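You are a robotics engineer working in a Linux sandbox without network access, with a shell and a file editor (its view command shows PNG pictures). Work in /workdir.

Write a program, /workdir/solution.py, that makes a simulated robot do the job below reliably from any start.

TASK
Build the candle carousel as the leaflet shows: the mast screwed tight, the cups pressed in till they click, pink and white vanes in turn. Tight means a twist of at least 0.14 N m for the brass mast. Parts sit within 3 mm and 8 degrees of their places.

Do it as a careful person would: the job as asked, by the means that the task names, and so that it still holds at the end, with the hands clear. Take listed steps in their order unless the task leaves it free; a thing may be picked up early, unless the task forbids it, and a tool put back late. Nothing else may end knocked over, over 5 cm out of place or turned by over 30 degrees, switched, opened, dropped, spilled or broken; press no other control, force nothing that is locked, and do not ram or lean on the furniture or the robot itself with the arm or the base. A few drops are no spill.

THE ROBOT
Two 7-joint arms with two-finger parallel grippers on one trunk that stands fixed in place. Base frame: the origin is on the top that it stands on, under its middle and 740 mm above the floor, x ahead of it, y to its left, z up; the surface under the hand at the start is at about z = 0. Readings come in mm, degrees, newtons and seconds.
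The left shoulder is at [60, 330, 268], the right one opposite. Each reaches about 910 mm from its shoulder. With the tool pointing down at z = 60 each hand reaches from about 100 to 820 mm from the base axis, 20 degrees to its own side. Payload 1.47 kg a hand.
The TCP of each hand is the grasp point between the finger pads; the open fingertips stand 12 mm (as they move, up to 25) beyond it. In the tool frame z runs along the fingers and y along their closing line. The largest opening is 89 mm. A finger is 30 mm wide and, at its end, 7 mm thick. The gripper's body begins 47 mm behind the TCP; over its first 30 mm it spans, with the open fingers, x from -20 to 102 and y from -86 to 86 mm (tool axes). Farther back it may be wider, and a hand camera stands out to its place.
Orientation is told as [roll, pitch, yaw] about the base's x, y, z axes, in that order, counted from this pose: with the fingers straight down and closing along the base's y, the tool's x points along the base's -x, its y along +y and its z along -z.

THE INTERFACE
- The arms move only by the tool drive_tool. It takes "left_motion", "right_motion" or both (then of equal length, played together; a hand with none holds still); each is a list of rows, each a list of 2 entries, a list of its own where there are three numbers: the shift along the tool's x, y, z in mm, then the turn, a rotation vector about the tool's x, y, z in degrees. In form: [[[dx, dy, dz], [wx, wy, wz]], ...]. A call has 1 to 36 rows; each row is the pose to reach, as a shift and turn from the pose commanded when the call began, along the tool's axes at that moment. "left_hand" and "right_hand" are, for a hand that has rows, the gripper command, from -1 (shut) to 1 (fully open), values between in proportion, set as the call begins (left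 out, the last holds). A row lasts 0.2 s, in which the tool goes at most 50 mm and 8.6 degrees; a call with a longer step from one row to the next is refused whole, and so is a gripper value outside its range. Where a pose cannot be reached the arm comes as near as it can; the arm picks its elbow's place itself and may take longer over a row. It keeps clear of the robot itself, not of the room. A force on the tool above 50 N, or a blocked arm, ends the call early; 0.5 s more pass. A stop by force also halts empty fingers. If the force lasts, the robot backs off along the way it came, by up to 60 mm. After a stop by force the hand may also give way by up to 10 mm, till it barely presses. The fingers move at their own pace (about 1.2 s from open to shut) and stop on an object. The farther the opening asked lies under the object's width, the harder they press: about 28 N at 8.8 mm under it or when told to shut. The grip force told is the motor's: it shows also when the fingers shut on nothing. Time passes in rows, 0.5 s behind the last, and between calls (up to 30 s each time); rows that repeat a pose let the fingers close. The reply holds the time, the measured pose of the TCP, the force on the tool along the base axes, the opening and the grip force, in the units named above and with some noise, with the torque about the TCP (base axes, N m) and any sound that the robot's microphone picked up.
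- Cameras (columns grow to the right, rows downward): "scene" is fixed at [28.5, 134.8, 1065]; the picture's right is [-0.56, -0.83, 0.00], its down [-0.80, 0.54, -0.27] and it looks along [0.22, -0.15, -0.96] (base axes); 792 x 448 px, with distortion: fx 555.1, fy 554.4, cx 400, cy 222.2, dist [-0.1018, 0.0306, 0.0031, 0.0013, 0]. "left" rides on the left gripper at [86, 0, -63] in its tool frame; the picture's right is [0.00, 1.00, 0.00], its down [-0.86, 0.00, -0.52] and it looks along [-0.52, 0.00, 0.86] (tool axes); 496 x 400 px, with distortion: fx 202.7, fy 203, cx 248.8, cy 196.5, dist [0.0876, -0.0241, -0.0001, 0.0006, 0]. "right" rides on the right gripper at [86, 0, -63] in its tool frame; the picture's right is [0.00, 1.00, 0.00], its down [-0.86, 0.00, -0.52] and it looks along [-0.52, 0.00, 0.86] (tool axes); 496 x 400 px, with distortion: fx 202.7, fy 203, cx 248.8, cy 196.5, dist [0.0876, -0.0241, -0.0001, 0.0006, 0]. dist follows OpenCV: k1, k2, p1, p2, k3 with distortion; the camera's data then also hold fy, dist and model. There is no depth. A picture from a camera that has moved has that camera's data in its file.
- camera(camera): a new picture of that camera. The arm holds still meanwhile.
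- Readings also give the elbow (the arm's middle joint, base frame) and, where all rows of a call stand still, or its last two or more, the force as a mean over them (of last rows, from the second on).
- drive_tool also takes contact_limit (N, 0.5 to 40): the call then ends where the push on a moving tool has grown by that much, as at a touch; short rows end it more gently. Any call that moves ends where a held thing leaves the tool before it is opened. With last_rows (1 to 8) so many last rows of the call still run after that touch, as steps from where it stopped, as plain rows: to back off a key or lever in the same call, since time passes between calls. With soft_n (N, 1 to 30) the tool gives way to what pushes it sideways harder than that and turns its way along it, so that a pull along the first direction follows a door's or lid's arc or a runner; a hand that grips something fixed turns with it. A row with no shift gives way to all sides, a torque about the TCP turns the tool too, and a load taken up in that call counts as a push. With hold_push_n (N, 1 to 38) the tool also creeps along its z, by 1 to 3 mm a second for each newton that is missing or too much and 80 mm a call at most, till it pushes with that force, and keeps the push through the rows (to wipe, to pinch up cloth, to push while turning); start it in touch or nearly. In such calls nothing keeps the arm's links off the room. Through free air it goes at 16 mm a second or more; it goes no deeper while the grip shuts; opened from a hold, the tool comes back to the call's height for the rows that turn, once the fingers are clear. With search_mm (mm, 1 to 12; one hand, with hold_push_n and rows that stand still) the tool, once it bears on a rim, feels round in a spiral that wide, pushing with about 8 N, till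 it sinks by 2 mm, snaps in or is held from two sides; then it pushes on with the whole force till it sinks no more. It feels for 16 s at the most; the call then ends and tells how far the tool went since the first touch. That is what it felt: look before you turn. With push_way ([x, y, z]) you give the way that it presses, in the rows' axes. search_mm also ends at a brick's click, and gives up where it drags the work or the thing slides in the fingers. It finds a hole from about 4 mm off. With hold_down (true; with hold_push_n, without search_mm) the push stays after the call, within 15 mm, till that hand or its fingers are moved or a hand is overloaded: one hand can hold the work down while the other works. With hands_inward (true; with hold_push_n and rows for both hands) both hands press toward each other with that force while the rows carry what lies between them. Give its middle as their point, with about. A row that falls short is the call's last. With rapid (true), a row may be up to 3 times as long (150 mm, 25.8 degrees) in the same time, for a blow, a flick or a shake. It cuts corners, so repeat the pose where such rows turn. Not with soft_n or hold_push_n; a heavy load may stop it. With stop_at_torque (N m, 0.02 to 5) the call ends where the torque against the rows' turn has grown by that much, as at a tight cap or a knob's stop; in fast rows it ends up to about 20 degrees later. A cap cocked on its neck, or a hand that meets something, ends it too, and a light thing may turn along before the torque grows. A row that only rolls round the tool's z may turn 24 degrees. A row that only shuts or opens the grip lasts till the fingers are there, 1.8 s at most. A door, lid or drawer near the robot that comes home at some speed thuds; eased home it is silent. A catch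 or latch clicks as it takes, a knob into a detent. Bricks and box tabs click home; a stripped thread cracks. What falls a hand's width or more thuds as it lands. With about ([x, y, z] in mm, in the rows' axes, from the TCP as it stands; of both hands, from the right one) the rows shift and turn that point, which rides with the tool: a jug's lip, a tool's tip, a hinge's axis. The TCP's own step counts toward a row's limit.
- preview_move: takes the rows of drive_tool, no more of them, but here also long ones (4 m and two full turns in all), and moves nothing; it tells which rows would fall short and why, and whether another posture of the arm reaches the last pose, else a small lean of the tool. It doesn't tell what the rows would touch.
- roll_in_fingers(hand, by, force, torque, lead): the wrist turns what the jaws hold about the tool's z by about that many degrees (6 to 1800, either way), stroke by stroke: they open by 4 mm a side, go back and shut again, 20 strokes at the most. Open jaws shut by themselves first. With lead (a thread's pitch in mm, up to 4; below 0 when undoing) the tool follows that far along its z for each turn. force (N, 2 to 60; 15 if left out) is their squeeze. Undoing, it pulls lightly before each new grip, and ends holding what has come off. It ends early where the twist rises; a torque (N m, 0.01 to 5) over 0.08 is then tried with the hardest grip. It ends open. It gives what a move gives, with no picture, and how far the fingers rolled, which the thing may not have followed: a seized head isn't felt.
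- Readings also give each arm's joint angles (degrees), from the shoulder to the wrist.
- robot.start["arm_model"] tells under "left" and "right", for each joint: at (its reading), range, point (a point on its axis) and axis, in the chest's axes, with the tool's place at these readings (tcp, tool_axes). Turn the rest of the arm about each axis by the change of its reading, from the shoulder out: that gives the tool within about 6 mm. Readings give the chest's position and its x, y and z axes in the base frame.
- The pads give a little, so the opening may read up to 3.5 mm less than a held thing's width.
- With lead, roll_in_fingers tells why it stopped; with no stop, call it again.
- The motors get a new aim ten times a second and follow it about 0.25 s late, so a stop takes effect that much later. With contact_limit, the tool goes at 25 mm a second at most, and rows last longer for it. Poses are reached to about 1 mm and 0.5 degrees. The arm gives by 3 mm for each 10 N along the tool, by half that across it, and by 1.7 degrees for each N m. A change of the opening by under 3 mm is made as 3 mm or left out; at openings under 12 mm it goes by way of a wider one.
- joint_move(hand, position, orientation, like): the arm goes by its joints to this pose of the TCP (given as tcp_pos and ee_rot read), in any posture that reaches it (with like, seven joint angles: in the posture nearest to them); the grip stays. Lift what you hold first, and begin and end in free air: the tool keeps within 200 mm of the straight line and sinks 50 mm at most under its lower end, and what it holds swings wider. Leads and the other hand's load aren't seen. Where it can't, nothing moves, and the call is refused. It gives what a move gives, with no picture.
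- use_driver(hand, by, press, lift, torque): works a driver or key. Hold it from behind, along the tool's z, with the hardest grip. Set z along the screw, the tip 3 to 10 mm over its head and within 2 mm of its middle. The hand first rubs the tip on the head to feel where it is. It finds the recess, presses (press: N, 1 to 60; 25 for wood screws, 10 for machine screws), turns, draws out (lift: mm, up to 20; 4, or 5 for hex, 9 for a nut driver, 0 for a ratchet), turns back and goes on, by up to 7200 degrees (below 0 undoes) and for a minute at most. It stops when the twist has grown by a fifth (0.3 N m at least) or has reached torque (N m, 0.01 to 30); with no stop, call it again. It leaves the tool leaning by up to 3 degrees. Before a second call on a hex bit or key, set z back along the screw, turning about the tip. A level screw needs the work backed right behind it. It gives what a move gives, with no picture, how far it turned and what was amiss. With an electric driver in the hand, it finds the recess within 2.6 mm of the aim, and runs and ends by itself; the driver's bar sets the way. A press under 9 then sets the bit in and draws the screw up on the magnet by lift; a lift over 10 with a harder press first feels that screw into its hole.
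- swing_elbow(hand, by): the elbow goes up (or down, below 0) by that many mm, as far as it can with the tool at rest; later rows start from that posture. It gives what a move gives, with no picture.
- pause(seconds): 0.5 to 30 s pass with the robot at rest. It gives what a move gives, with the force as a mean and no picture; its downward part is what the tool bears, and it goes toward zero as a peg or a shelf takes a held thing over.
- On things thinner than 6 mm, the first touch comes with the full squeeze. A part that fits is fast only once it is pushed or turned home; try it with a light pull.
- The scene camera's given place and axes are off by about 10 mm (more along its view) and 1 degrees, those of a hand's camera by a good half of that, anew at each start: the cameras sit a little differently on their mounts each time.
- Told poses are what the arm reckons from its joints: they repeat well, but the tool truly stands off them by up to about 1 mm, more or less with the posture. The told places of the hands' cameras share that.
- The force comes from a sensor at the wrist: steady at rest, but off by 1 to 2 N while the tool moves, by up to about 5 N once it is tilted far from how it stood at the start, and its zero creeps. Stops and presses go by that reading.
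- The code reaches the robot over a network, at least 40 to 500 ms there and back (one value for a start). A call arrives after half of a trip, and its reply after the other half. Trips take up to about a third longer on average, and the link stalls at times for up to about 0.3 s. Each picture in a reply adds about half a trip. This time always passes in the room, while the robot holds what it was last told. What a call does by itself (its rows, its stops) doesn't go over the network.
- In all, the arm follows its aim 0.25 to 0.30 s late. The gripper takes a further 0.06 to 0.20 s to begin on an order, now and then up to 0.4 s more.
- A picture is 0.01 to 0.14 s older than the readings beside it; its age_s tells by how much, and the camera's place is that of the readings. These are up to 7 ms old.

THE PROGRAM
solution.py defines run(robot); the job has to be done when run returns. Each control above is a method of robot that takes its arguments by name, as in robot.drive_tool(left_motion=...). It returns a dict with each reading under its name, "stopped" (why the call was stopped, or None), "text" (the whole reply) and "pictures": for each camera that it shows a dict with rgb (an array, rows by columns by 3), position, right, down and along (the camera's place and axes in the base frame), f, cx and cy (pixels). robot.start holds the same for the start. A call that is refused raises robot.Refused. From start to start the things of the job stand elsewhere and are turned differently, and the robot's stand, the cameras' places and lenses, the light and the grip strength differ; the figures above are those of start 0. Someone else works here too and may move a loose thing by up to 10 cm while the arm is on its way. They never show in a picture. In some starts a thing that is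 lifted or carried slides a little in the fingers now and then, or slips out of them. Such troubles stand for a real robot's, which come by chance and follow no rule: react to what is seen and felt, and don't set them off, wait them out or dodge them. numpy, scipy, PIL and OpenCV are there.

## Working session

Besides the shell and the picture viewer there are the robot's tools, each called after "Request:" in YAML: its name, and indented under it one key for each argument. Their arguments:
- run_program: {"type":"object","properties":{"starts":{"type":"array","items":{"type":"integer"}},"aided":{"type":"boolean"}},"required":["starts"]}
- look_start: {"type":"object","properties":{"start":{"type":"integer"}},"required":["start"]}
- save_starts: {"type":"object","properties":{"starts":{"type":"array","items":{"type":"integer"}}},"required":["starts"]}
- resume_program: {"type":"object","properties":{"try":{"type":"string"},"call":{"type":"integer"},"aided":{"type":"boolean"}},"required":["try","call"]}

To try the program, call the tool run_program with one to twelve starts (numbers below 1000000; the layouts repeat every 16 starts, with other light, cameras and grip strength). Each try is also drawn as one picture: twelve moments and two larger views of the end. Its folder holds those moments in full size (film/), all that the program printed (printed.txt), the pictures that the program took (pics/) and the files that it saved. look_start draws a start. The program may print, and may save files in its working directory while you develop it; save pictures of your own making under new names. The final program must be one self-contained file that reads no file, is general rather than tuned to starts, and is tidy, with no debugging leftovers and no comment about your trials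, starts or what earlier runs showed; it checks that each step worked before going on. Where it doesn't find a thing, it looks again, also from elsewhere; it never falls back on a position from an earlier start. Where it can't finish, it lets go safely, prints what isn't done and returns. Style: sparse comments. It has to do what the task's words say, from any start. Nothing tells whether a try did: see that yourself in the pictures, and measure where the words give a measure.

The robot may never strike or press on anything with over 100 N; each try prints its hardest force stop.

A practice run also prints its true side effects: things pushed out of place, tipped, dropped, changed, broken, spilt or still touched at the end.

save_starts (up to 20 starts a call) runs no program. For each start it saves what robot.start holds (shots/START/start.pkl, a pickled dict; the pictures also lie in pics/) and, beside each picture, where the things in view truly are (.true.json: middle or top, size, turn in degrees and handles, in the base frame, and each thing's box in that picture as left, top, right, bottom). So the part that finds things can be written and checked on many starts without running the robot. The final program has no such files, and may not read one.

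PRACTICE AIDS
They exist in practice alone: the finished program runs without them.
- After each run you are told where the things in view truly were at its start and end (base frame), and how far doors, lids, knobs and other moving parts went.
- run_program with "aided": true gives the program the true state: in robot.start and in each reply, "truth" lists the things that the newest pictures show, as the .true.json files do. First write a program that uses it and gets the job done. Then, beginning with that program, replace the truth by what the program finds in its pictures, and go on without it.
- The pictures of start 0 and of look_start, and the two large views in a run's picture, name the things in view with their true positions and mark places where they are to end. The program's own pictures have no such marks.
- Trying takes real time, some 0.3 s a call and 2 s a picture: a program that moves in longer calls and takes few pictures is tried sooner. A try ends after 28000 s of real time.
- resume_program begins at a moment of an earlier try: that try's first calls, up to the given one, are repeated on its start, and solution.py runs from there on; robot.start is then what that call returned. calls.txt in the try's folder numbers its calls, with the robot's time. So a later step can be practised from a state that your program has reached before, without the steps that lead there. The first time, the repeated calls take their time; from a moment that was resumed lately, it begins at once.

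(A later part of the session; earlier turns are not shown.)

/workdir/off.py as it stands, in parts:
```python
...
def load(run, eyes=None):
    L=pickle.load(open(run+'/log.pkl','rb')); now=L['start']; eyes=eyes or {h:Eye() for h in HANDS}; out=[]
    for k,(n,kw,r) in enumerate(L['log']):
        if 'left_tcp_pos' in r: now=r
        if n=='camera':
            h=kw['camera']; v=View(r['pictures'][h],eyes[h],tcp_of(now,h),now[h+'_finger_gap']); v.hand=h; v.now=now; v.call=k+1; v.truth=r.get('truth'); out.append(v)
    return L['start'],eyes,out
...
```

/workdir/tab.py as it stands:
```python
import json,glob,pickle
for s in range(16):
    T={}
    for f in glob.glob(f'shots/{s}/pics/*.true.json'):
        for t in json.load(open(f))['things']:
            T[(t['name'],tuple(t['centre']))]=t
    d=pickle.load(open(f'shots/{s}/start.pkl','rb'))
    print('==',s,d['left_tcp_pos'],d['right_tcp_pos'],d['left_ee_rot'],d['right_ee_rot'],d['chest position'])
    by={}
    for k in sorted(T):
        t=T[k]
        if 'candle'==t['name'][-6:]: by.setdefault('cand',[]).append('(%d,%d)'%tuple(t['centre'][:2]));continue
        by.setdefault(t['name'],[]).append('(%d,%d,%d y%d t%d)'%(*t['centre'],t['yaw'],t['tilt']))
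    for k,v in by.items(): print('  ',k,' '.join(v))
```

```bash
cd /workdir && cat src/20_shapes.py src/30_vision.py
```

```text
# ---------------------------------------------------------------- shapes

class Piece:
    """A convex solid of one colour."""

    def __init__(self, vertices, colour=None):
        self.vertices, self.colour = np.asarray(vertices, float), colour
        self.hull = ConvexHull(self.vertices)
        self.planes = np.unique(self.hull.equations.round(4), axis=0)
        self.low, self.high = self.vertices.min(0), self.vertices.max(0)

    def distance(self, pts):
        return (pts @ self.planes[:, :3].T + self.planes[:, 3]).max(1)

    def surface(self, spacing):
        pts = []
        for a, b, c in self.vertices[self.hull.simplices]:
            n = int(max(norm(a - b), norm(b - c), norm(c - a)) / spacing * 1.5) + 1
            u, v = np.nonzero(np.add.outer(np.arange(n + 1), np.arange(n + 1)) <= n)
            pts.append(a + np.outer(u / n, b - a) + np.outer(v / n, c - a))
        pts = np.concatenate([self.vertices] + pts)
        return pts[np.unique(np.floor(pts / spacing), axis=0, return_index=True)[1]]


class Shape:
    """Convex pieces, and flat dark marks (holes, slots) on faces that look along +z."""

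    def __init__(self, pieces, marks=(), period=360, spacing=4.0):
        self.pieces, self.marks, self.period, self.spacing = pieces, marks, period, spacing
        corners = np.concatenate([p.vertices for p in pieces])
        self.low, self.high = corners.min(0), corners.max(0)
        self.centre = (self.low + self.high) / 2
        self.radius = np.linalg.norm(corners - self.centre, axis=1).max()
        self.colours = sorted({p.colour for p in pieces if p.colour})

    def points(self):
        return np.concatenate([p.surface(self.spacing) for p in self.pieces])

    def distance(self, pts, reach=20.0):
        out = np.full(len(pts), reach)
        for p in self.pieces:
            near = np.flatnonzero(((pts > p.low - reach) & (pts < p.high + reach)).all(1))
            out[near] = np.minimum(out[near], p.distance(pts[near]))
        return out


def box(x, y, z, colour=None):
    return Piece(list(itertools.product(x, y, z)), colour)


def ring(r, z, at=(0, 0), sides=24):
    a = np.arange(sides) * 2 * math.pi / sides
    return np.column_stack([at[0] + r * np.cos(a), at[1] + r * np.sin(a), np.full(sides, float(z))])


def turned(profile, colour=None, at=(0, 0), sides=24):
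    return Piece(np.concatenate([ring(r, z, at, sides) for r, z in profile]), colour)


def slab(length, width, height, corner, colour):
    outline = [(sx * (length / 2 - corner + corner * math.cos(a)), sy * (width / 2 - corner + corner * math.sin(a)))
               for sx in (-1, 1) for sy in (-1, 1) for a in (0, 0.52, 1.05, 1.57)]
    return Piece([(x, y, z) for x, y in outline for z in (0, height)], colour)


BASE_TOP, HOLE_RADIUS, BOSS_TOP, MAST_TOP = 18.0, 58.0, 30.0, 160.0
CUP_SHOULDER, CUP_FLOOR, CUP_TOP = 10.0, 12.0, 26.0
HUB_FACE, SLOT_RADIUS, PEG_LENGTH = 42.0, 30.0, 15.0
BLADE = pose([0, 0, 13.0], rot(EX, 30))
BLADE_EDGE = [(6, 5.0), (42, 14.0), (50, 14.5), (58, 12.5), (64, 7.0), (66, 2.0)]


def vane(colour):
    """Origin under the block, the peg toward -z and the blade toward +x."""
    blade = apply(BLADE, [(u, s * v, w) for u, v in BLADE_EDGE for s in (-1, 1) for w in (-1, 1)])
    return Shape([box((-6, 6), (-6, 6), (0, 20), colour), box((-4, 4), (-1.75, 1.75), (-PEG_LENGTH, 0), colour),
                  Piece(blade, colour)], spacing=3)


def leaflet(width, length, lean):
    rise = heading(lean)[[0, 2, 1]] * length
    sheet = [p + [t, y, 0] for p in (np.zeros(3), rise) for y in (-width / 2, width / 2) for t in (0, 3)]
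    stand = [(x, y, z) for x, z in ((4, 0), (rise[0] + 30, 0), (rise[0], rise[2] - 4)) for y in (-0.4 * width, 0.4 * width)]
    return Shape([Piece(sheet, "white"), Piece(stand)], spacing=25)


def pads(half=15.0, inner=44.4, outer=51.5, tip=12.0, cut=2.0):
    side = [(half, -40), (half, tip - cut), (half - cut, tip)]
    return Shape([Piece([(a * x, b * y, z) for x, z in side for a in (-1, 1) for y in (inner, outer)], "black") for b in (-1, 1)])


SLOT = np.array([(SLOT_RADIUS + x, y, HUB_FACE) for x, y in ((-4.7, -2.7), (4.7, -2.7), (4.7, 2.7), (-4.7, 2.7))])
TOADSTOOLS = [20 * heading(a)[:2] for a in (0, 120, 240)]
SHAPES = {
    "base": Shape([turned([(80, 0), (80, BASE_TOP - 1), (79, BASE_TOP)], "wood", sides=72), turned([(3, BASE_TOP), (3, 33)])],
                  [ring(5.5, BASE_TOP, HOLE_RADIUS * heading(a)) for a in (0, 90, 180, 270)], 90, 12),
    "mast": Shape([turned([(12, 0), (12, BOSS_TOP)], "brass"), turned([(4, BOSS_TOP), (4, 135)], "brass", sides=16),
                   turned([(4, 135), (2, MAST_TOP - 5), (0.5, MAST_TOP)], sides=12)], period=0),
    "deck": Shape([turned([(29, 0), (29, 12)], "green", sides=48)]
                  + [turned([(8, 24), (7, 28), (3, 32)], "red", at, 12) for at in TOADSTOOLS]
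                  + [turned([(2.5, 12), (2.5, 24)], None, at, 6) for at in TOADSTOOLS], period=120),
    "cup": Shape([turned([(5, 0), (5, CUP_SHOULDER)], "brass"), turned([(15, CUP_SHOULDER), (15, 12)], "brass", sides=32),
                  turned([(9, 12), (9, CUP_TOP)], "brass")], period=0, spacing=3),
    "candle": Shape([turned([(6.5, 0), (6.5, 65), (1, 73)], "red")], period=0),
    "hub": Shape([turned([(40, 26), (40, HUB_FACE)], "wood", sides=60), turned([(8, 0), (8, 26)], "brass"),
                  turned([(8, HUB_FACE), (8, 61), (6.5, 65), (3, 67.5)], "wood")],
                 [SLOT @ rot(EZ, a).T for a in range(0, 360, 60)], 60, 5),
    "pink vane": vane("pink"),
    "white vane": vane("white"),
    "candle tray": Shape([slab(250, 180, 12, 8, "walnut")], period=180, spacing=20),
    "vane tray": Shape([slab(270, 210, 12, 8, "walnut"), box((-15, 120), (75, 93), (12, 24), "wood"),
                        box((-15, 120), (-33, -15), (12, 24), "wood")], spacing=20),
    "pads": pads(),
    "leaflet": leaflet(360, 280, 55),
}


def finger_swing(gap):
    return math.asin((gap / 2 - 8.9) / 55)


def finger_tip(gap):
    """How far the fingertips stand beyond the TCP."""
    return 55 * math.cos(finger_swing(gap)) - 30


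@functools.lru_cache(maxsize=None)
def fingers(gap):
    inner, tip, swing = gap / 2, finger_tip(gap), finger_swing(gap)
    bulge = [(35 + r * math.sin(swing + a), -91 + r * math.cos(swing + a)) for r, a in ((61, 0.25), (55, 0.52), (28, 0.9))]
    link = [(inner + 1, tip - 41), (inner + 15, tip - 39), (12, -76), (35, -100)] + bulge
    pieces = []
    for s in (-1, 1):
        pieces += [box((-15.5, 15.5), (s * inner, s * (inner + 7.5)), (tip - 41, tip)),
                   box((-8.5, 8.5), (s * (inner + 7.5), s * (inner + 14)), (tip - 41, tip - 8))]
    links = [Piece([(x, s * y, z) for y, z in link for x in (-15, 15)]) for s in (-1, 1)]
    return Shape(pieces, spacing=4), Shape(links, spacing=11)


def hand_body(camera):
    """Palm, wrist and camera in the tool frame; camera is that camera's pose there."""
    palm = [(sx * x, sy * y, z) for x, y, z in ((19, 47, -47), (38, 50, -110), (38, 40, -150)) for sx in (-1, 1) for sy in (-1, 1)]
    eye = apply(camera, list(itertools.product((-17, 17), (-17, 17), (-30, 5))))
    arm = [p + d for p in (apply(camera, [0, 0, -15]), np.array([30.0, 0, -125])) for d in itertools.product((-9, 9), repeat=3)]
    return Shape([Piece(palm), turned([(46, -150), (46, -270)], sides=12), Piece(eye), Piece(arm)], spacing=13)


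# ---------------------------------------------------------------- seeing

def ramp(x, start, end):
    return np.clip((x - start) / (end - start), 0, 1)


def band(x, low, high, soft):
    return np.minimum(ramp(x, low - soft, low + soft), ramp(x, high + soft, high - soft))


def colour_score(name, a, b, light):
    """0..1 from log(R/G), log(B/G) and log(G), all taken against the green mat."""
    grain = b + 1.7 * (a - 0.4) - 0.2 * (light + 0.3)
    terms = {
        "mat": lambda: (band(0.83 * a + 0.55 * b, -0.13, 0.085, 0.03), band(0.83 * b - 0.55 * a, -0.08, 0.08, 0.03)),
        "white": lambda: (band(0.83 * a + 0.55 * b, 0.095, 0.32, 0.03), band(0.83 * b - 0.55 * a, -0.085, 0.08, 0.03),
                          ramp(light, -0.85, -0.6)),
        "pink": lambda: (band(a, 0.36, 1.1, 0.08), ramp(b - 0.12 * a, 0.06, 0.14), ramp(light, -1.5, -1.2)),
        "red": lambda: (ramp(a, 0.7, 0.95), band(b, -0.35, 0.22, 0.06)),
        "brass": lambda: (band(a, 0.17, 1.0, 0.06), ramp(b, -0.42, -0.62)),
        "wood": lambda: (band(a, 0.23, 0.75, 0.06), ramp(grain, -0.06, -0.14), band(b, -0.58, -0.05, 0.04)),
        "walnut": lambda: (band(a, 0.29, 0.68, 0.06), ramp(grain, -0.15, -0.07), ramp(b, 0.15, 0.07), ramp(light, 0.25, 0.1)),
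        "green": lambda: (ramp(a, -0.08, -0.17), ramp(b, -0.06, -0.15)),
        "black": lambda: (ramp(light, -0.55, -0.8), band(a, 0.0, 0.33, 0.04), band(b, -0.04, 0.35, 0.04)),
    }
    return functools.reduce(np.minimum, terms[name]()).astype(np.float32)


def sample(image, uv):
    uv = np.asarray(uv, np.float32)
    return cv2.remap(image, uv[..., 0], uv[..., 1], cv2.INTER_LINEAR, borderMode=cv2.BORDER_REPLICATE)


class Eye:
    """What is learnt about one camera: its mounting error and its colour cast."""

    def __init__(self):
        self.fix = np.eye(4)
        self.cast = np.array([-0.2, -0.18, 4.9])


class View:
    def __init__(self, picture, eye, tool=None, gap=None):
        axes = np.column_stack([picture["right"], picture["down"], picture["along"]])
        self.told = pose(picture["position"], Rotation.from_matrix(axes).as_matrix())
        self.eye, self.tool, self.gap = eye, tool, gap
        self.rgb = np.asarray(picture["rgb"], np.uint8)
        self.size = np.array(self.rgb.shape[1::-1])
        self.focal = np.array([picture["f"], picture.get("fy", picture["f"])], float)
        self.middle = np.array([picture["cx"], picture["cy"]], float)
        self.dist = np.array(picture.get("dist", np.zeros(5)), float)
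        self.scores, self.weight = {}, 1.0
        tones = self.tones()[::3, ::3].reshape(-1, 3)
        cast = eye.cast
        for width in (0.11, 0.07, 0.05):
            mat = (np.abs(tones[:, :2] - cast[:2]) < width).all(1) & (tones[:, 2] > 4)
            if mat.mean() < 0.08:
                break
            cast = np.median(tones[mat], axis=0)
        self.cast = eye.cast = cast
        self.blind = self.own_hand()

    @property
    def camera(self):
        return self.told @ self.eye.fix

    def tones(self):
        log = np.log(cv2.GaussianBlur(self.rgb.astype(np.float32), (0, 0), 0.7) + 4)
        log[..., 0] -= log[..., 1]
        log[..., 2] -= log[..., 1]
        return log[..., [0, 2, 1]]

    def score(self, name):
        """The colour's score for each pixel, 0 to 255."""
        if name not in self.scores:
            a, b, light = np.moveaxis(self.tones() - self.cast.astype(np.float32), 2, 0)
            self.scores[name] = (255 * colour_score(name, a, b, light)).astype(np.uint8)
        return self.scores[name]

    def own_hand(self):
        blind = np.zeros(self.rgb.shape[:2], np.uint8)
        if self.tool is not None:
            pads, links = fingers(round(self.gap))
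            zone = cv2.dilate(self.draw(pads.pieces + links.pieces, self.tool), np.ones((31, 31), np.uint8))
            dark = cv2.morphologyEx((self.score("black") > 110).astype(np.uint8), cv2.MORPH_OPEN, np.ones((3, 3), np.uint8))
            blind = cv2.morphologyEx(dark & zone, cv2.MORPH_CLOSE, np.ones((5, 5), np.uint8))
            blind |= cv2.erode(self.draw(links.pieces, self.tool), np.ones((21, 21), np.uint8))
            blind |= self.draw([box((-19, 30), (-52, 52), (-60, -44))], self.tool)
        return cv2.dilate(blind, np.ones((3, 3), np.uint8))

    def pixels(self, flat):
        k1, k2, p1, p2, k3 = self.dist
        x, y = np.clip(flat[..., 0], -5, 5), np.clip(flat[..., 1], -5, 5)
        r = np.minimum(x * x + y * y, 2.6)
        grow = 1 + r * (k1 + r * (k2 + r * k3))
        bent = [x * grow + 2 * p1 * x * y + p2 * (r + 2 * x * x), y * grow + p1 * (r + 2 * y * y) + 2 * p2 * x * y]
        return np.stack(bent, -1) * self.focal + self.middle

    def flatten(self, pts):
        local = apply(inv(self.camera), pts)
        return local[..., :2] / np.maximum(local[..., 2:], 1), local[..., 2]

    def project(self, pts):
        return self.pixels(self.flatten(pts)[0])

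    def shows(self, uv, border=3):
        inside = ((uv > border) & (uv < self.size - 1 - border)).all(-1)
        col, row = np.moveaxis(np.clip(uv + 0.5, 0, self.size - 1).astype(int), -1, 0)
        return inside & (self.blind[row, col] == 0)

    def on_plane(self, uv, z):
        K = np.array([[self.focal[0], 0, self.middle[0]], [0, self.focal[1], self.middle[1]], [0, 0, 1]])
        flat = cv2.undistortPoints(np.asarray(uv, float).reshape(-1, 1, 2), K, self.dist)[:, 0]
        rays = np.column_stack([flat, np.ones(len(flat))]) @ self.camera[:3, :3].T
        origin = self.camera[:3, 3]
        return origin + rays * ((z - origin[2]) / np.minimum(rays[:, 2:], -0.05))

    def draw(self, pieces, T):
        mask = np.zeros(self.rgb.shape[:2], np.uint8)
        steps = np.linspace(0, 1, 6)[:, None, None]
        for piece in pieces:
            flat, depth = self.flatten(apply(T, piece.vertices))
            if depth.max() > 5:
                hull = cv2.convexHull(flat.astype(np.float32))[:, 0]
                edge = (hull + steps * (np.roll(hull, -1, 0) - hull)).transpose(1, 0, 2).reshape(-1, 2)
                cv2.fillPoly(mask, [np.round(self.pixels(edge) * 8).astype(np.int32)], 1, shift=3)
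        return mask


def outline(view, shape, T):
    """Points of the shape's silhouette and marks, with outward picture normals and colours."""
    loops = []
    facing = np.dot(T[:3, 2], unit(view.camera[:3, 3] - T[:3, 3])) > 0.45
    for vertices, colour in [(p.vertices, p.colour) for p in shape.pieces] + [(m, "mark") for m in shape.marks if facing]:
        flat, depth = view.flatten(apply(T, vertices))
        if depth.min() > 10:
            order = cv2.convexHull(flat.astype(np.float32), returnPoints=False)[:, 0]
            corners = flat[order] * view.focal[0]
            sides = np.roll(corners, -1, 0) - corners
            loops.append((vertices[order], depth[order], corners, sides, unit(sides[:, ::-1] * [1, -1]), colour))
    found = [(np.zeros((0, 3)), np.zeros((0, 2)), np.zeros(0, "U8"))]
    for loop in loops:
        vertices, depth, corners, sides, normals, colour = loop
        if colour is None:
            continue
        run = np.concatenate([[0], np.cumsum(np.linalg.norm(sides, axis=1))])
        at = np.arange(0.9, run[-1], max(2.0, run[-1] / 260))
        i = np.searchsorted(run, at) - 1
        j, s = (i + 1) % len(corners), (at - run[i]) / (run[i + 1] - run[i])
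        spots = corners[i] + s[:, None] * sides[i] + 1.2 * normals[i]
        free = np.ones(len(at), bool)
        for other in loops:
            if other is not loop and other[5] != "mark":
                above = other[0][:, 2].min() >= vertices[:, 2].max() - 0.01
                below = other[0][:, 2].min() < vertices[:, 2].min() - 0.01
                if colour == "mark" and not above or facing and below and other[5] not in (colour, None):
                    continue
                free &= (spots @ other[4].T - (other[2] * other[4]).sum(1)).max(1) > 0
        s = s * depth[i] / (s * depth[i] + (1 - s) * depth[j])
        pts = vertices[i] + s[:, None] * (vertices[j] - vertices[i])
        found.append((pts[free], normals[i][free], np.full(free.sum(), colour, "U8")))
    return [np.concatenate(part) for part in zip(*found)]


def find_edges(view, shape, T, reach):
    """Model points, normals and the pixels where their edges are seen, and how many were looked for."""
    pts, normals, colours = outline(view, shape, T)
    uv = view.project(apply(T, pts))
    seen = view.shows(uv - 2 * normals) & view.shows(uv + 2.5 * normals)
    pts, normals, colours, uv = pts[seen], normals[seen], colours[seen], uv[seen]
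    if not len(pts):
        return pts, normals, uv, 0
    steps = np.arange(-reach - 2, reach + 2.1, 0.5)
    lines = uv[:, None] + steps[:, None] * normals[:, None]
    rgb = sample(view.rgb, lines).astype(np.float32)
    inside = np.zeros(lines.shape[:2], np.float32)
    for colour in set(colours):
        rows = colours == colour
        if colour == "mark":
            inside[rows] = -2.2 * np.log(rgb[rows, :, 0] + 10)
        else:
            inside[rows] = sample(view.score(colour), lines[rows]) / 255
    drop = (inside[:, 1:-7] + inside[:, 2:-6] - inside[:, 6:-2] - inside[:, 7:-1]) / 2
    change = np.linalg.norm(rgb[:, 3:-5] - rgb[:, 5:-3], axis=2)
    merit = np.minimum(drop, 1) * np.sqrt(change + 2) * (1 - 0.4 * (steps[4:-4] / reach) ** 2)
    best, rows = merit.argmax(1), np.arange(len(pts))
    window = rgb[rows[:, None], best[:, None] + np.arange(9)]
    axis = window[:, :2].mean(1) - window[:, -2:].mean(1)
    slope = np.maximum(((window[:, :-1] - window[:, 1:]) * axis[:, None]).sum(2), 0) ** 2
    offset = steps[4:-4][best] + slope @ np.arange(-1.75, 2, 0.5) / (slope.sum(1) + 1e-6)
    hit = uv + offset[:, None] * normals
    good = (drop[rows, best] > 0.35) & view.shows(hit + 2 * normals)
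    return pts[good], normals[good], hit[good], len(pts)


def pad_edges(view, reach):
    """The edges of the hand's own open fingers."""
    bare = copy.copy(view)
    bare.blind = np.zeros_like(view.blind)
    pts, normals, hit, count = find_edges(bare, SHAPES["pads"], view.tool, reach)
    free = pts[:, 2] > -19
    return pts[free], normals[free], hit[free], count


class Thing:
    def __init__(self, kind, T):
        self.kind, self.shape, self.T = kind, SHAPES[kind], T
        self.quality, self.placed = 0.0, False

    @property
    def centre(self):
        return apply(self.T, self.shape.centre)

    @property
    def upright(self):
        return self.T[2, 2] > 0.97


FREE = (30, 30, 30, 25, 25, 25)
STANDING = (30, 30, 0.02, 0.02, 0.02, 25)


def fit(things, views, loose=FREE, axes=np.eye(3), reaches=(7, 4, 2.5, 2), eyes=()):
    """Moves the things, and the mounts of these eyes, till their outlines lie on the edges seen.

    loose tells how far each may move along and about the given axes (mm and degrees).
    """
    count = 6 * (len(things) + len(eyes))
    stiffness = np.concatenate([np.resize(loose, 6 * len(things)), np.tile([6, 6, 12, 0.7, 0.7, 0.7], len(eyes))]) ** -2.0
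    moved = np.zeros(count)
    for reach in reaches:
        edges = [(k, v, find_edges(v, t.shape, t.T, reach)) for k, t in enumerate(things) for v in views]
        edges += [(None, v, pad_edges(v, reach)) for v in views if v.eye in eyes and v.gap > 88]
        for _ in range(3):
            H, g = np.diag(stiffness), stiffness * moved
            for k, view, (pts, normals, hit, _) in edges:
                if not len(pts):
                    continue
                world, camera = apply(view.tool if k is None else things[k].T, pts), view.camera
                flat, depth = view.flatten(world)
                miss = ((view.pixels(flat) - hit) * normals).sum(1)
                pull = np.column_stack([normals, -(normals * flat).sum(1)]) * (view.focal[0] / depth)[:, None]
                J = np.zeros((len(pts), count))
                if k is not None:
                    outer = pull @ camera[:3, :3].T
                    J[:, 6 * k:6 * k + 6] = np.hstack([outer @ axes, np.radians(np.cross(world - things[k].centre, outer)) @ axes])
                if view.eye in eyes:
                    e = 6 * (len(things) + eyes.index(view.eye))
                    J[:, e:e + 6] = -np.hstack([pull, np.radians(np.cross(apply(inv(camera), world), pull))])
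                weight = view.weight / (1 + (miss / (0.25 * reach)) ** 2)
                H += J.T @ (J * weight[:, None])
                g += J.T @ (miss * weight)
            step = -np.linalg.solve(H, g)
            moved += step
            for k, thing in enumerate(things):
                d = step[6 * k:6 * k + 6]
                thing.T = pose(thing.centre) @ nudge(np.concatenate([axes @ d[:3], axes @ d[3:]])) @ pose(-thing.centre) @ thing.T
            for k, eye in enumerate(eyes, len(things)):
                eye.fix = eye.fix @ nudge(step[6 * k:6 * k + 6])
    for thing in things:
        thing.quality = support(thing, views)


def support(thing, views, slack=1.0):
    """The share of the outline that lies on an edge of the right colour."""
    hits, total = 0.0, 12.0
    for view in views:
        pts, normals, hit, count = find_edges(view, thing.shape, thing.T, 2.5)
        miss = ((view.project(apply(thing.T, pts)) - hit) * normals).sum(1)
        hits, total = hits + np.exp(-0.5 * (miss / slack) ** 2).sum(), total + count
    return hits / total
```

```bash
cd /workdir && cat dev.py exp_common.py mk.sh off.py shapefit.py t1.py show.py
```

```text
# ---------------------------------------------------------------- DEV
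import pickle, time
class Spy:
    def __init__(self, robot):
        self.robot, self.start, self.Refused, self.log = robot, robot.start, robot.Refused, []
        self.f = open('trace.txt', 'w')
    def note(self, *a):
        print(*a, file=self.f, flush=True)
    def __getattr__(self, name):
        fn = getattr(self.robot, name)
        def call(**kw):
            short = {k: (v if not k.endswith('motion') else (len(v), np.round(v[-1], 1).tolist())) for k, v in kw.items()}
            try:
                r = fn(**kw)
            except self.Refused as e:
                self.note('#', len(self.log), name, short, 'REFUSED', e); raise
            self.log.append((name, kw, r))
            hs = [h for h in HANDS if h + '_motion' in kw or kw.get('hand') == h] or (HANDS if name == 'pause' else [])
            extra = [l for l in r.get('text', '').split('\n') if not l.startswith(('left_', 'right_', 'chest', 'time_s', 'left joints', 'right joints', 'taken'))]
            self.note('#', len(self.log), name, short, 't', r.get('time_s'), *[(r[h + '_tcp_pos'], r[h + '_ee_rot'], 'F', r[h + '_wrist_force'], 'M', r[h + '_torque'], 'gap', r[h + '_finger_gap'], r[h + '_grasp_force'], 'q', [round(a) for a in r[h + '_joint angles']]) for h in hs if h + '_tcp_pos' in r], extra)
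            return r
        return call
    def save(self):
        pickle.dump({'start': self.start, 'log': self.log}, open('log.pkl', 'wb'))

class Mini:
    def __init__(s, robot):
        s.r = Spy(robot); s.now = robot.start; s.ch = {h: Chain(robot.start, h) for h in HANDS}; s.truth = robot.start.get('truth')
    def T(s, h): return tcp_of(s.now, h)
    def q(s, h): return np.array(s.now[h + '_joint angles'])
    def line(s, h, G, grip=None, v=30, w=6, hold=1, **kw):
        A = s.T(h); d, a = apart(A, G); n = int(max(d / v, a / w)) + 1
        rows = []
        for k in list(range(1, n + 1)) + [n] * hold:
            D = inv(A) @ blend(A, G, k / n); rows.append([D[:3, 3].tolist(), rotvec(D[:3, :3]).tolist()])
        if grip is not None: kw[h + '_hand'] = min(1, grip / 44.4 - 1)
        s.now = s.r.drive_tool(**{h + '_motion': rows}, **kw); return s.now
    def by(s, h, d, **kw): return s.line(h, shifted(s.T(h), d), **kw)
    def grip(s, h, g, n=2):
        s.now = s.r.drive_tool(**{h + '_motion': [[[0, 0, 0], [0, 0, 0]]] * n, h + '_hand': min(1, g / 44.4 - 1)}); return s.now
    def jump(s, h, G):
        qs = s.ch[h].postures([G])[0]
        if not qs: s.r.note('no ik', G); return False
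        q0 = s.q(h)
        q = min(qs, key=lambda q: s.ch[h].strain(q)[0] + np.abs(q - q0).max() / 200)
        e = Rotation.from_matrix(G[:3, :3] @ DOWN).as_euler('xyz', degrees=True)
        try: s.now = s.r.joint_move(hand=h, position=G[:3, 3].tolist(), orientation=e.tolist(), like=np.round(q, 1).tolist())
        except s.r.Refused: return False
        return True
    def shot(s, h):
        r = s.r.camera(camera=h); s.truth = r.get('truth'); return r['pictures'][h]
MOUNT = pose([86.3, 0, -63.4], np.column_stack([[0, 1, 0], unit([-0.8556, 0, -0.5176]), unit([-0.5176, 0, 0.8556])]))
def look_from(target, direction, dist, side):
    """tool pose whose camera looks along direction at target; side = picture's right"""
    z = unit(direction); x = unit(np.array(side, float) - np.dot(side, z) * z)
    return pose(np.array(target) - dist * z, np.column_stack([x, np.cross(z, x), z])) @ inv(MOUNT)
#!/bin/bash
cd /workdir; cat src/00_geom.py src/10_kin.py dev.py exp_common.py exp.py > solution.py
import glob as _g
for _f in sorted(_g.glob('/workdir/src/*.py')): exec(compile(open(_f).read(),_f,'exec'))
import pickle,time,glob,sys,json
from mont import mont
np.set_printoptions(suppress=True,precision=2,linewidth=170)
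def load(run, eyes=None):
    L=pickle.load(open(run+'/log.pkl','rb')); now=L['start']; eyes=eyes or {h:Eye() for h in HANDS}; out=[]
    for k,(n,kw,r) in enumerate(L['log']):
        if 'left_tcp_pos' in r: now=r
        if n=='camera':
            h=kw['camera']; v=View(r['pictures'][h],eyes[h],tcp_of(now,h),now[h+'_finger_gap']); v.hand=h; v.now=now; v.call=k+1; v.truth=r.get('truth'); out.append(v)
    return L['start'],eyes,out
def overlay(v,things,zoom=1,crop=None,edges=True,gain=1.2):
    im=(255*(v.rgb[...,::-1]/255.)**(1/gain)).astype(np.uint8)
    o=np.zeros(2)
    if crop is not None:
        c=v.project(crop[0]); r=crop[1]; o=np.clip(np.round(c-r),0,v.size-2*r).astype(int); im=im[o[1]:o[1]+2*r,o[0]:o[0]+2*r]
    im=cv2.resize(im,None,fx=zoom,fy=zoom,interpolation=cv2.INTER_CUBIC)
    for t in things:
        p,n,c=outline(v,t.shape,t.T)
        if len(p)==0: continue
        for u in v.project(apply(t.T,p)):
            u=(u-o+.5)*zoom-.5
            if abs(u).max()<5000: cv2.circle(im,(int(round(u[0])),int(round(u[1]))),0 if zoom<3 else 1,(255,0,0),-1)
    return im
def wire(v,pieces,T,im,col=(0,0,255)):
    for p in pieces:
        c,_=cv2.findContours(v.draw([p],T),cv2.RETR_LIST,cv2.CHAIN_APPROX_NONE); cv2.drawContours(im,c,-1,col,1)
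    return im
PAL=dict(mat=(0,90,0),white=(255,255,255),pink=(255,100,255),red=(0,0,255),brass=(0,220,255),wood=(90,160,220),walnut=(30,50,110),green=(0,255,0))
def classes(v):
    im=np.zeros(v.rgb.shape,np.uint8)+60
    for k,c in PAL.items(): im[v.score(k)>127]=c
    im[v.blind>0]=(120,0,0); return im
from scipy.optimize import least_squares
def undist(v,uv):
    K=np.array([[v.focal[0],0,v.middle[0]],[0,v.focal[1],v.middle[1]],[0,0,1]])
    return cv2.undistortPoints(uv.reshape(-1,1,2),K,v.dist)[:,0]
def hull_d(v,verts,T,pts):
    f,d=v.flatten(apply(T,verts)); o=cv2.convexHull(f.astype(np.float32),returnPoints=False)[:,0]; c=f[o]; n=unit((np.roll(c,-1,0)-c)[:,::-1]*[1,-1])
    return (pts@n.T-(c*n).sum(1)).max(1)*v.focal[0]
def shapefit(build,par,groups,loose,rounds=(5,3,2),sig=3.0):
    """groups: list of (thing, views); build(par)->Shape"""
    names=list(par); x0=np.array([par[k] for k in names],float); x=x0.copy()
    free=[i for i in range(6) if loose[i]>0.1]
    for reach in rounds:
        S=build(dict(zip(names,x))); obs=[]
        for gi,(t,vs) in enumerate(groups):
            t.shape=S; fit([t],vs,loose,reaches=(reach,reach))
            for v in vs:
                p,n,h,c=find_edges(v,S,t.T,reach)
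                if len(p)<5: continue
                f=undist(v,h); loops=[q.vertices for q in S.pieces]+list(S.marks)
                f0=v.flatten(apply(t.T,p))[0]
                which=np.argmin([abs(hull_d(v,l,t.T,f0)) for l in loops],0)
                obs+=[(gi,v,k,f[which==k]) for k in set(which)]
        n=len(x)
        def res(z):
            S=build(dict(zip(names,z[:n]))); loops=[q.vertices for q in S.pieces]+list(S.marks); Ts=[]
            for gi,(t,_) in enumerate(groups):
                d=np.zeros(6); d[free]=z[n+gi*len(free):n+(gi+1)*len(free)]
                Ts.append(pose(t.centre)@nudge(d)@pose(-t.centre)@t.T)
            res.Ts=Ts
            return np.concatenate([hull_d(v,loops[k],Ts[gi],f) for gi,v,k,f in obs]+[(z[:n]-x0)/sig/3,z[n:]/50])
        r=least_squares(res,np.r_[x,np.zeros(len(free)*len(groups))],loss='cauchy',f_scale=reach/4,diff_step=None,max_nfev=8,x_scale=1.0)
        e=res(r.x); x=r.x[:n]
        for (t,_),T in zip(groups,res.Ts): t.T=T
        print(reach,len(e),'med',np.median(abs(e)).round(3),dict(zip(names,x.round(2).tolist())))
    S=build(dict(zip(names,x)))
    for t,_ in groups: t.shape=S
    return dict(zip(names,x))
def truth_of(st,name): return [t for t in st['truth'] if t['name']==name]
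def visible(t,vs,maxd=600):
    return [v for v in vs if v.shows(v.project(t.centre),20) and norm(v.camera[:3,3]-t.centre)<maxd]
exec(open('off.py').read()); exec(open('shapefit.py').read())
D={}
for s in (3,9,12,14):
    st,eyes,V=load(f'runs/007_start{s}'); D[s]=(st,eyes,V)
    b=truth_of(st,'carousel base')[0]; base=Thing('base',pose([*b['centre'][:2],0],rot(EZ,b['yaw']+45)))
    m=truth_of(st,'brass mast')[0]; R=rot(EZ,m['yaw']+90)
    ct=Thing('candle tray',pose(np.array([*m['centre'][:2],0])+R@[-75,57,0],R))
    fit([base,ct],V,STANDING,reaches=(14,9,6,4,3),eyes=list(eyes.values()))
    print(s,b['centre'],b['yaw'],base.centre,bearing(base.T[:3,0])-45,base.quality,ct.quality,[np.r_[e.fix[:3,3],rotvec(e.fix[:3,:3])] for e in eyes.values()])
    D[s]+=(base,ct)
import cv2,glob,sys
from mont import mont
R=sys.argv[1]; a,b=int(sys.argv[2]),int(sys.argv[3]); cols=int(sys.argv[4]) if len(sys.argv)>4 else 4; sc=float(sys.argv[5]) if len(sys.argv)>5 else 1
f=sorted(glob.glob(R+'/pics/*.png'))[3:]
print(len(f))
ims=[]
for k,x in list(enumerate(f))[a:b]:
    i=cv2.imread(x); cv2.putText(i,'%d %s'%(k,x.split('/')[-1][:-4]),(3,15),0,.5,(0,255,255),1); ims.append(i)
mont(ims,'v/a.png',cols,sc)
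```

View /workdir/start0/pics/000_scene.png

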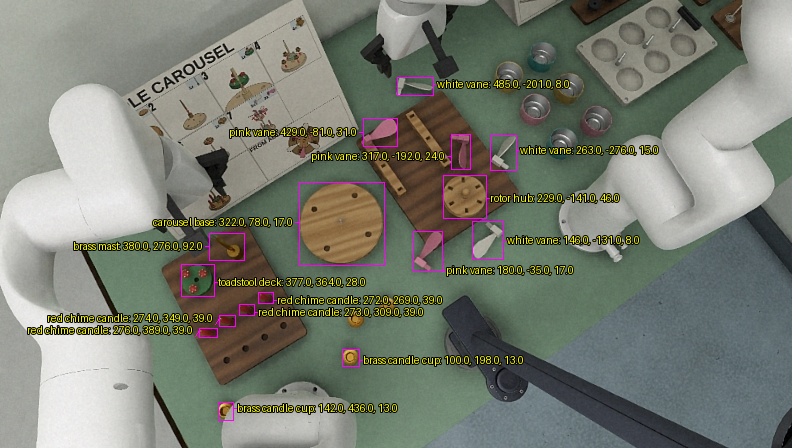

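```bash
cd /workdir && cat t2.py exp.py && python tab.py | head -40 && python - <<'E'
import json
d=json.load(open('shots/0/pics/000_scene.true.json'))
for t in (d if isinstance(d,list) else d.get('things',d)): print(t)
E
```

```text
exec(open('t1.py').read())
# pad dims: fit with scene-only calibrations averaged over 8 cameras, then jointly
def padfit():
    obs=[]
    for s,d in D.items():
        for h in HANDS:
            for v in [v for v in d[2] if v.hand==h][:4]:
                p,n,hit,c=pad_edges(v,4); obs.append((v,undist(v,hit),p[:,1]>0))
    def res(x):
        S=pads(*x); return np.concatenate([np.where(side,hull_d(v,S.pieces[1].vertices,v.tool,f),hull_d(v,S.pieces[0].vertices,v.tool,f)) for v,f,side in obs])
    r=least_squares(res,[15,44.4,51.5,12,2],loss='cauchy',f_scale=.7); print(r.x,np.median(abs(r.fun))); SHAPES['pads']=pads(*r.x)
for it in range(4):
    padfit()
    for s,d in D.items(): fit(list(d[3:5]),d[2],STANDING,reaches=(4,3),eyes=list(d[1].values()))
for s,d in D.items():
    print(s,d[3].centre,d[3].quality,[np.r_[e.fix[:3,3],rotvec(e.fix[:3,:3])] for e in d[1].values()])
    for h in HANDS:
        e=d[1][h]; keep=e.fix; e.fix=np.eye(4); v=View(d[0]['pictures'][h],e,tcp_of(d[0],h),88.8)
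        fit([],[v],reaches=(30,30,15,8,4,2),eyes=[e]); print('    fingers only',np.r_[e.fix[:3,3],rotvec(e.fix[:3,:3])]); e.fix=keep
def run(robot):
    m = Mini(robot)
    tr = {t['name']: t for t in robot.start['truth']}
    B = np.array(tr['carousel base']['centre'], float)
    def cam_at(p, yaw, pitch):
        R = tool_down(yaw, pitch); return pose(np.array(p) - R @ MOUNT[:3, 3], R)
    def park(h):
        sg = 1 if h == 'left' else -1
        m.jump(h, pose([250, sg * 620, 380], tool_down(sg * 150)))
    try:
        for h in HANDS: m.by(h, [0, 0, 380 - m.T(h)[2, 3]])
        park('right')
        for h, sg in (('left', 1), ('right', -1)):
            ys = (630, 420, 210) if sg > 0 else (-420, -210, 0)
            for y in ys:
                if m.jump(h, cam_at([480, y, 360], sg * 180 + (y - sg * 330) / 8, 15)): m.by(h, [0, 0, 0], hold=0); m.shot(h)
            for y in ys[::-1]:
                if m.jump(h, cam_at([250, y, 360], sg * 70 + (y - sg * 330) / 8, 15)): m.by(h, [0, 0, 0], hold=0); m.shot(h)
            park(h)
        # close views of some vanes
        for t in robot.start['truth']:
            if 'vane' not in t['name']: continue
            c = np.array(t['centre'], float)
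            h = 'right' if norm(c[:2] - [60, -330]) < 600 and norm(c[:2] - [60, -330]) > 200 else 'left'
            if h == 'left' and not 200 < norm(c[:2] - [60, 330]) < 620: continue
            if h == 'left' : park('right')
            sg = 1 if h == 'left' else -1
            for k, yaw in enumerate((sg * 50, sg * 140, sg * 230)):
                R = tool_down(yaw, 0); C = R @ MOUNT[:3, :3]
                G = cam_at(c - 215 * unit(C[:, 2] - 0.1 * C[:, 1]), yaw, 0)
                if k == 0: m.jump(h, shifted(G, [0, 0, 180]))
                m.line(h, G); m.shot(h)
            m.by(h, [0, 0, 180])
            if h == 'left': park(h)
    finally:
        m.r.save()
== 0 [382.0, 261.2, 308.3] [437.4, -151.5, 251.0] [0.0, 0.0, 0.0] [0.0, 0.0, 0.0] [-0.0, 0.0, 268.2]
   brass candle cup (100,198,13 y-85 t0) (142,436,13 y97 t0)
   brass mast (380,276,92 y-92 t0)
   carousel base (322,78,17 y-104 t0)
   pink vane (180,-35,17 y-72 t72) (317,-192,24 y138 t90) (429,-81,31 y-90 t2)
   cand (272,269) (273,309) (274,349) (276,389)
   rotor hub (229,-141,46 y-90 t0)
   toadstool deck (377,364,28 y-92 t0)
   white vane (146,-131,8 y101 t73) (263,-276,15 y-69 t88) (485,-201,8 y-138 t73)
== 1 [391.3, 247.1, 280.2] [380.4, -94.7, 322.1] [0.0, 0.0, 0.0] [0.0, 0.0, -0.1] [-0.1, -0.1, 267.9]
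   brass candle cup (220,325,16 y-90 t0) (454,76,13 y-39 t0)
   brass mast (384,217,92 y-90 t0)
   carousel base (334,61,17 y-88 t0)
   pink vane (241,-229,24 y60 t90) (351,-95,19 y87 t33) (493,-254,8 y-130 t73)
   cand (276,206) (276,246) (276,286) (276,326)
   rotor hub (89,-153,34 y99 t0)
   toadstool deck (378,304,28 y-90 t0)
   white vane (178,37,8 y11 t73) (182,-63,18 y-75 t79) (327,-337,11 y-45 t88)
== 2 [68.3, 730.4, 313.3] [389.2, 44.4, 310.0] [0.0, 0.0, 0.0] [0.0, 0.0, 0.0] [0.1, 0.1, 267.9]
   brass candle cup (88,635,13 y-96 t0) (124,479,13 y172 t0)
   brass mast (456,666,92 y-87 t0)
   carousel base (383,442,17 y-9 t0)
   pink vane (199,338,8 y-134 t73) (520,335,8 y100 t73) (558,118,9 y-123 t76)
   cand (342,770) (345,730) (347,690) (349,651)
   rotor hub (195,199,34 y134 t0)
   toadstool deck (445,754,28 y-87 t0)
   white vane (183,534,12 y162 t90) (407,38,15 y-160 t137) (532,83,21 y-55 t154)
== 3 [420.3, 193.9, 245.3] [361.5, -150.0, 327.4] [0.0, 0.0, 0.0] [0.0, 0.0, 0.1] [0.1, 0.1, 268.2]
   brass candle cup (225,-6,13 y-47 t0) (291,405,13 y56 t0)
   brass mast (440,204,92 y-92 t0)
   carousel base (413,22,17 y-175 t0)
   pink vane (244,-320,16 y-134 t90) (331,-201,20 y52 t73) (416,-275,24 y-169 t90)
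   cand (331,197) (333,237) (334,277) (335,317)
   rotor hub (553,-287,34 y104 t0)
   toadstool deck (436,292,28 y-92 t0)
   white vane (213,-95,12 y-144 t90) (333,-344,8 y-128 t73) (598,-212,8 y-21 t73)
== 4 [380.3, 93.6, 295.2] [348.9, -177.5, 347.9] [0.0, 0.0, 0.0] [-0.1, 0.0, 0.0] [0.2, 0.1, 268.0]
   brass candle cup (189,-117,13 y-2 t0) (225,33,13 y110 t0)
   brass mast (439,127,92 y-90 t0)
   carousel base (357,-55,17 y-90 t0)
{'name': 'carousel base', 'centre': [322.0, 78.0, 17.0], 'size': [160.0, 160.0, 33.0], 'yaw': -104.0, 'tilt': 0, 'foot_top_z': [0.0, 33.0], 'box': [299, 182, 384, 265]}
{'name': 'toadstool deck', 'centre': [377.0, 364.0, 28.0], 'size': [58.0, 58.0, 32.0], 'yaw': -92.0, 'tilt': 0, 'foot_top_z': [12.0, 44.0], 'box': [181, 264, 214, 296]}
{'name': 'red chime candle', 'centre': [276.0, 389.0, 39.0], 'size': [13.0, 13.0, 73.0], 'yaw': -92.0, 'tilt': 0, 'foot_top_z': [2.0, 75.0], 'box': [199, 328, 217, 337]}
{'name': 'red chime candle', 'centre': [274.0, 349.0, 39.0], 'size': [13.0, 13.0, 73.0], 'yaw': -92.0, 'tilt': 0, 'foot_top_z': [2.0, 75.0], 'box': [219, 315, 235, 326]}
{'name': 'red chime candle', 'centre': [273.0, 309.0, 39.0], 'size': [13.0, 13.0, 73.0], 'yaw': -92.0, 'tilt': 0, 'foot_top_z': [2.0, 75.0], 'box': [239, 304, 254, 315]}
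{'name': 'red chime candle', 'centre': [272.0, 269.0, 39.0], 'size': [13.0, 13.0, 73.0], 'yaw': -92.0, 'tilt': 0, 'foot_top_z': [2.0, 75.0], 'box': [258, 292, 273, 303]}
{'name': 'rotor hub', 'centre': [229.0, -141.0, 46.0], 'size': [80.0, 80.0, 68.0], 'yaw': -90.0, 'tilt': 0, 'foot_top_z': [12.0, 80.0], 'box': [443, 175, 486, 218]}
{'name': 'pink vane', 'centre': [429.0, -81.0, 31.0], 'size': [72.0, 29.0, 37.0], 'yaw': -90.0, 'tilt': 2, 'foot_top_z': [12.0, 51.0], 'box': [363, 118, 397, 146]}
{'name': 'white vane', 'centre': [146.0, -131.0, 8.0], 'size': [72.0, 29.0, 37.0], 'yaw': 101.0, 'tilt': 73, 'foot_top_z': [-12.0, 29.0], 'box': [472, 221, 503, 259]}
{'name': 'pink vane', 'centre': [180.0, -35.0, 17.0], 'size': [72.0, 29.0, 37.0], 'yaw': -72.0, 'tilt': 72, 'foot_top_z': [-12.0, 45.0], 'box': [413, 231, 442, 271]}
{'name': 'white vane', 'centre': [263.0, -276.0, 15.0], 'size': [72.0, 29.0, 37.0], 'yaw': -69.0, 'tilt': 88, 'foot_top_z': [-2.0, 33.0], 'box': [490, 135, 516, 170]}
{'name': 'pink vane', 'centre': [317.0, -192.0, 24.0], 'size': [72.0, 29.0, 37.0], 'yaw': 138.0, 'tilt': 90, 'foot_top_z': [4.0, 44.0], 'box': [451, 134, 470, 169]}
{'name': 'white vane', 'centre': [485.0, -201.0, 8.0], 'size': [72.0, 29.0, 37.0], 'yaw': -138.0, 'tilt': 73, 'foot_top_z': [-12.0, 29.0], 'box': [397, 77, 433, 95]}
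{'name': 'brass mast', 'centre': [380.0, 276.0, 92.0], 'size': [24.0, 24.0, 160.0], 'yaw': -92.0, 'tilt': 0, 'foot_top_z': [12.0, 172.0], 'box': [209, 233, 244, 260]}
{'name': 'brass candle cup', 'centre': [100.0, 198.0, 13.0], 'size': [30.0, 30.0, 26.0], 'yaw': -85.0, 'tilt': 0, 'foot_top_z': [0.0, 26.0], 'box': [342, 349, 359, 366]}
{'name': 'brass candle cup', 'centre': [142.0, 436.0, 13.0], 'size': [30.0, 30.0, 26.0], 'yaw': 97.0, 'tilt': 0, 'foot_top_z': [0.0, 26.0], 'box': [218, 402, 233, 420]}
```

```bash
cd /workdir && ls v runs && ls runs/006_start0/pics | grep png | tr '\n' ' ' && cat rect.py mont.py && python show.py runs/006_start0 0 12 4 0.8
```

```text
runs:
002_start2
003_start0
004_start0
005_start0
006_start0
007_start12
007_start14
007_start3
007_start9

v:
a.png
b.png
c.png
000_left.png 000_right.png 000_scene.png 005_right.png 012_right.png 017_left.png 020_left.png 022_left.png 025_left.png 040_right.png 047_right.png 053_left.png 068_left.png 075_left.png 080_right.png 094_left.png 101_left.png 106_right.png 119_left.png 126_left.png 131_right.png 133_right.png 146_left.png 153_left.png 157_right.png exec(open('src/00_geom.py').read())
import pickle
from mont import mont
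def Tc(p):
    R=np.column_stack([p['right'],p['down'],p['along']]); u,_,v=np.linalg.svd(R); return pose(p['position'],u@v)
def K(p): return np.array([[p['f'],0,p['cx']],[0,p['fy'],p['cy']],[0,0,1]])
def proj(p,X,corr=np.zeros(6)):
    c=apply(inv(Tc(p)@nudge(corr)),X.reshape(-1,3)); x=c[:,:2]/c[:,2:]; k1,k2,p1,p2,k3=p['dist']; r=(x**2).sum(1); f=1+k1*r+k2*r*r
    u=x[:,0]*f+2*p1*x[:,0]*x[:,1]+p2*(r+2*x[:,0]**2); v=x[:,1]*f+p1*(r+2*x[:,1]**2)+2*p2*x[:,0]*x[:,1]
    return np.stack([u*p['f']+p['cx'],v*p['fy']+p['cy']],1).reshape(X.shape[:-1]+(2,))
def rect(p,O,a,b,ra,rb,s=6,corr=np.zeros(6),gain=1.0,step=10):
    A,B=np.meshgrid(np.arange(ra[0],ra[1],1/s),np.arange(rb[1],rb[0],-1/s))
    X=np.array(O,float)+A[...,None]*np.array(a)+B[...,None]*np.array(b)
    uv=proj(p,X,corr).astype(np.float32)
    im=cv2.remap(p['rgb'][...,::-1].copy(),uv[...,0],uv[...,1],cv2.INTER_CUBIC)
    im=(255*(im/255.)**(1/gain)).astype(np.uint8)
    for x in range(int(np.ceil(ra[0]/step))*step,int(ra[1]),step):
        cv2.putText(im,str(x),(int((x-ra[0])*s)-8,12),0,.4,(255,0,0),1)
        for y in range(int(np.ceil(rb[0]/step))*step,int(rb[1]),step):
            cv2.circle(im,(int((x-ra[0])*s),int((rb[1]-y)*s)),1,(255,0,0),-1)
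    for y in range(int(np.ceil(rb[0]/step))*step,int(rb[1]),step): cv2.putText(im,str(y),(0,int((rb[1]-y)*s)+4),0,.4,(255,0,0),1)
    return im
def pics(run):
    L=pickle.load(open(run+'/log.pkl','rb')); out=[]; now=L['start']
    for n,kw,r in L['log']:
        if 'left_tcp_pos' in r: now=r
        if n=='camera': p=dict(r['pictures'][kw['camera']]); p['now']=now; p['cam']=kw['camera']; p['truth']=r.get('truth'); out.append(p)
    return out
import sys, cv2, numpy as np
def mont(files, out, cols, scale=1.0):
    ims=[cv2.imread(f) if isinstance(f,str) else f for f in files]
    ims=[cv2.resize(i,None,fx=scale,fy=scale,interpolation=cv2.INTER_CUBIC if scale>1 else cv2.INTER_AREA) for i in ims]
    h=max(i.shape[0] for i in ims); w=max(i.shape[1] for i in ims)
    rows=(len(ims)+cols-1)//cols
    M=np.zeros((rows*h,cols*w,3),np.uint8)
    for k,i in enumerate(ims):
        M[k//cols*h:k//cols*h+i.shape[0],k%cols*w:k%cols*w+i.shape[1]]=i
    cv2.imwrite(out,M)
if __name__=='__main__':
    mont(sys.argv[4:],sys.argv[1],int(sys.argv[2]),float(sys.argv[3]))
22
```

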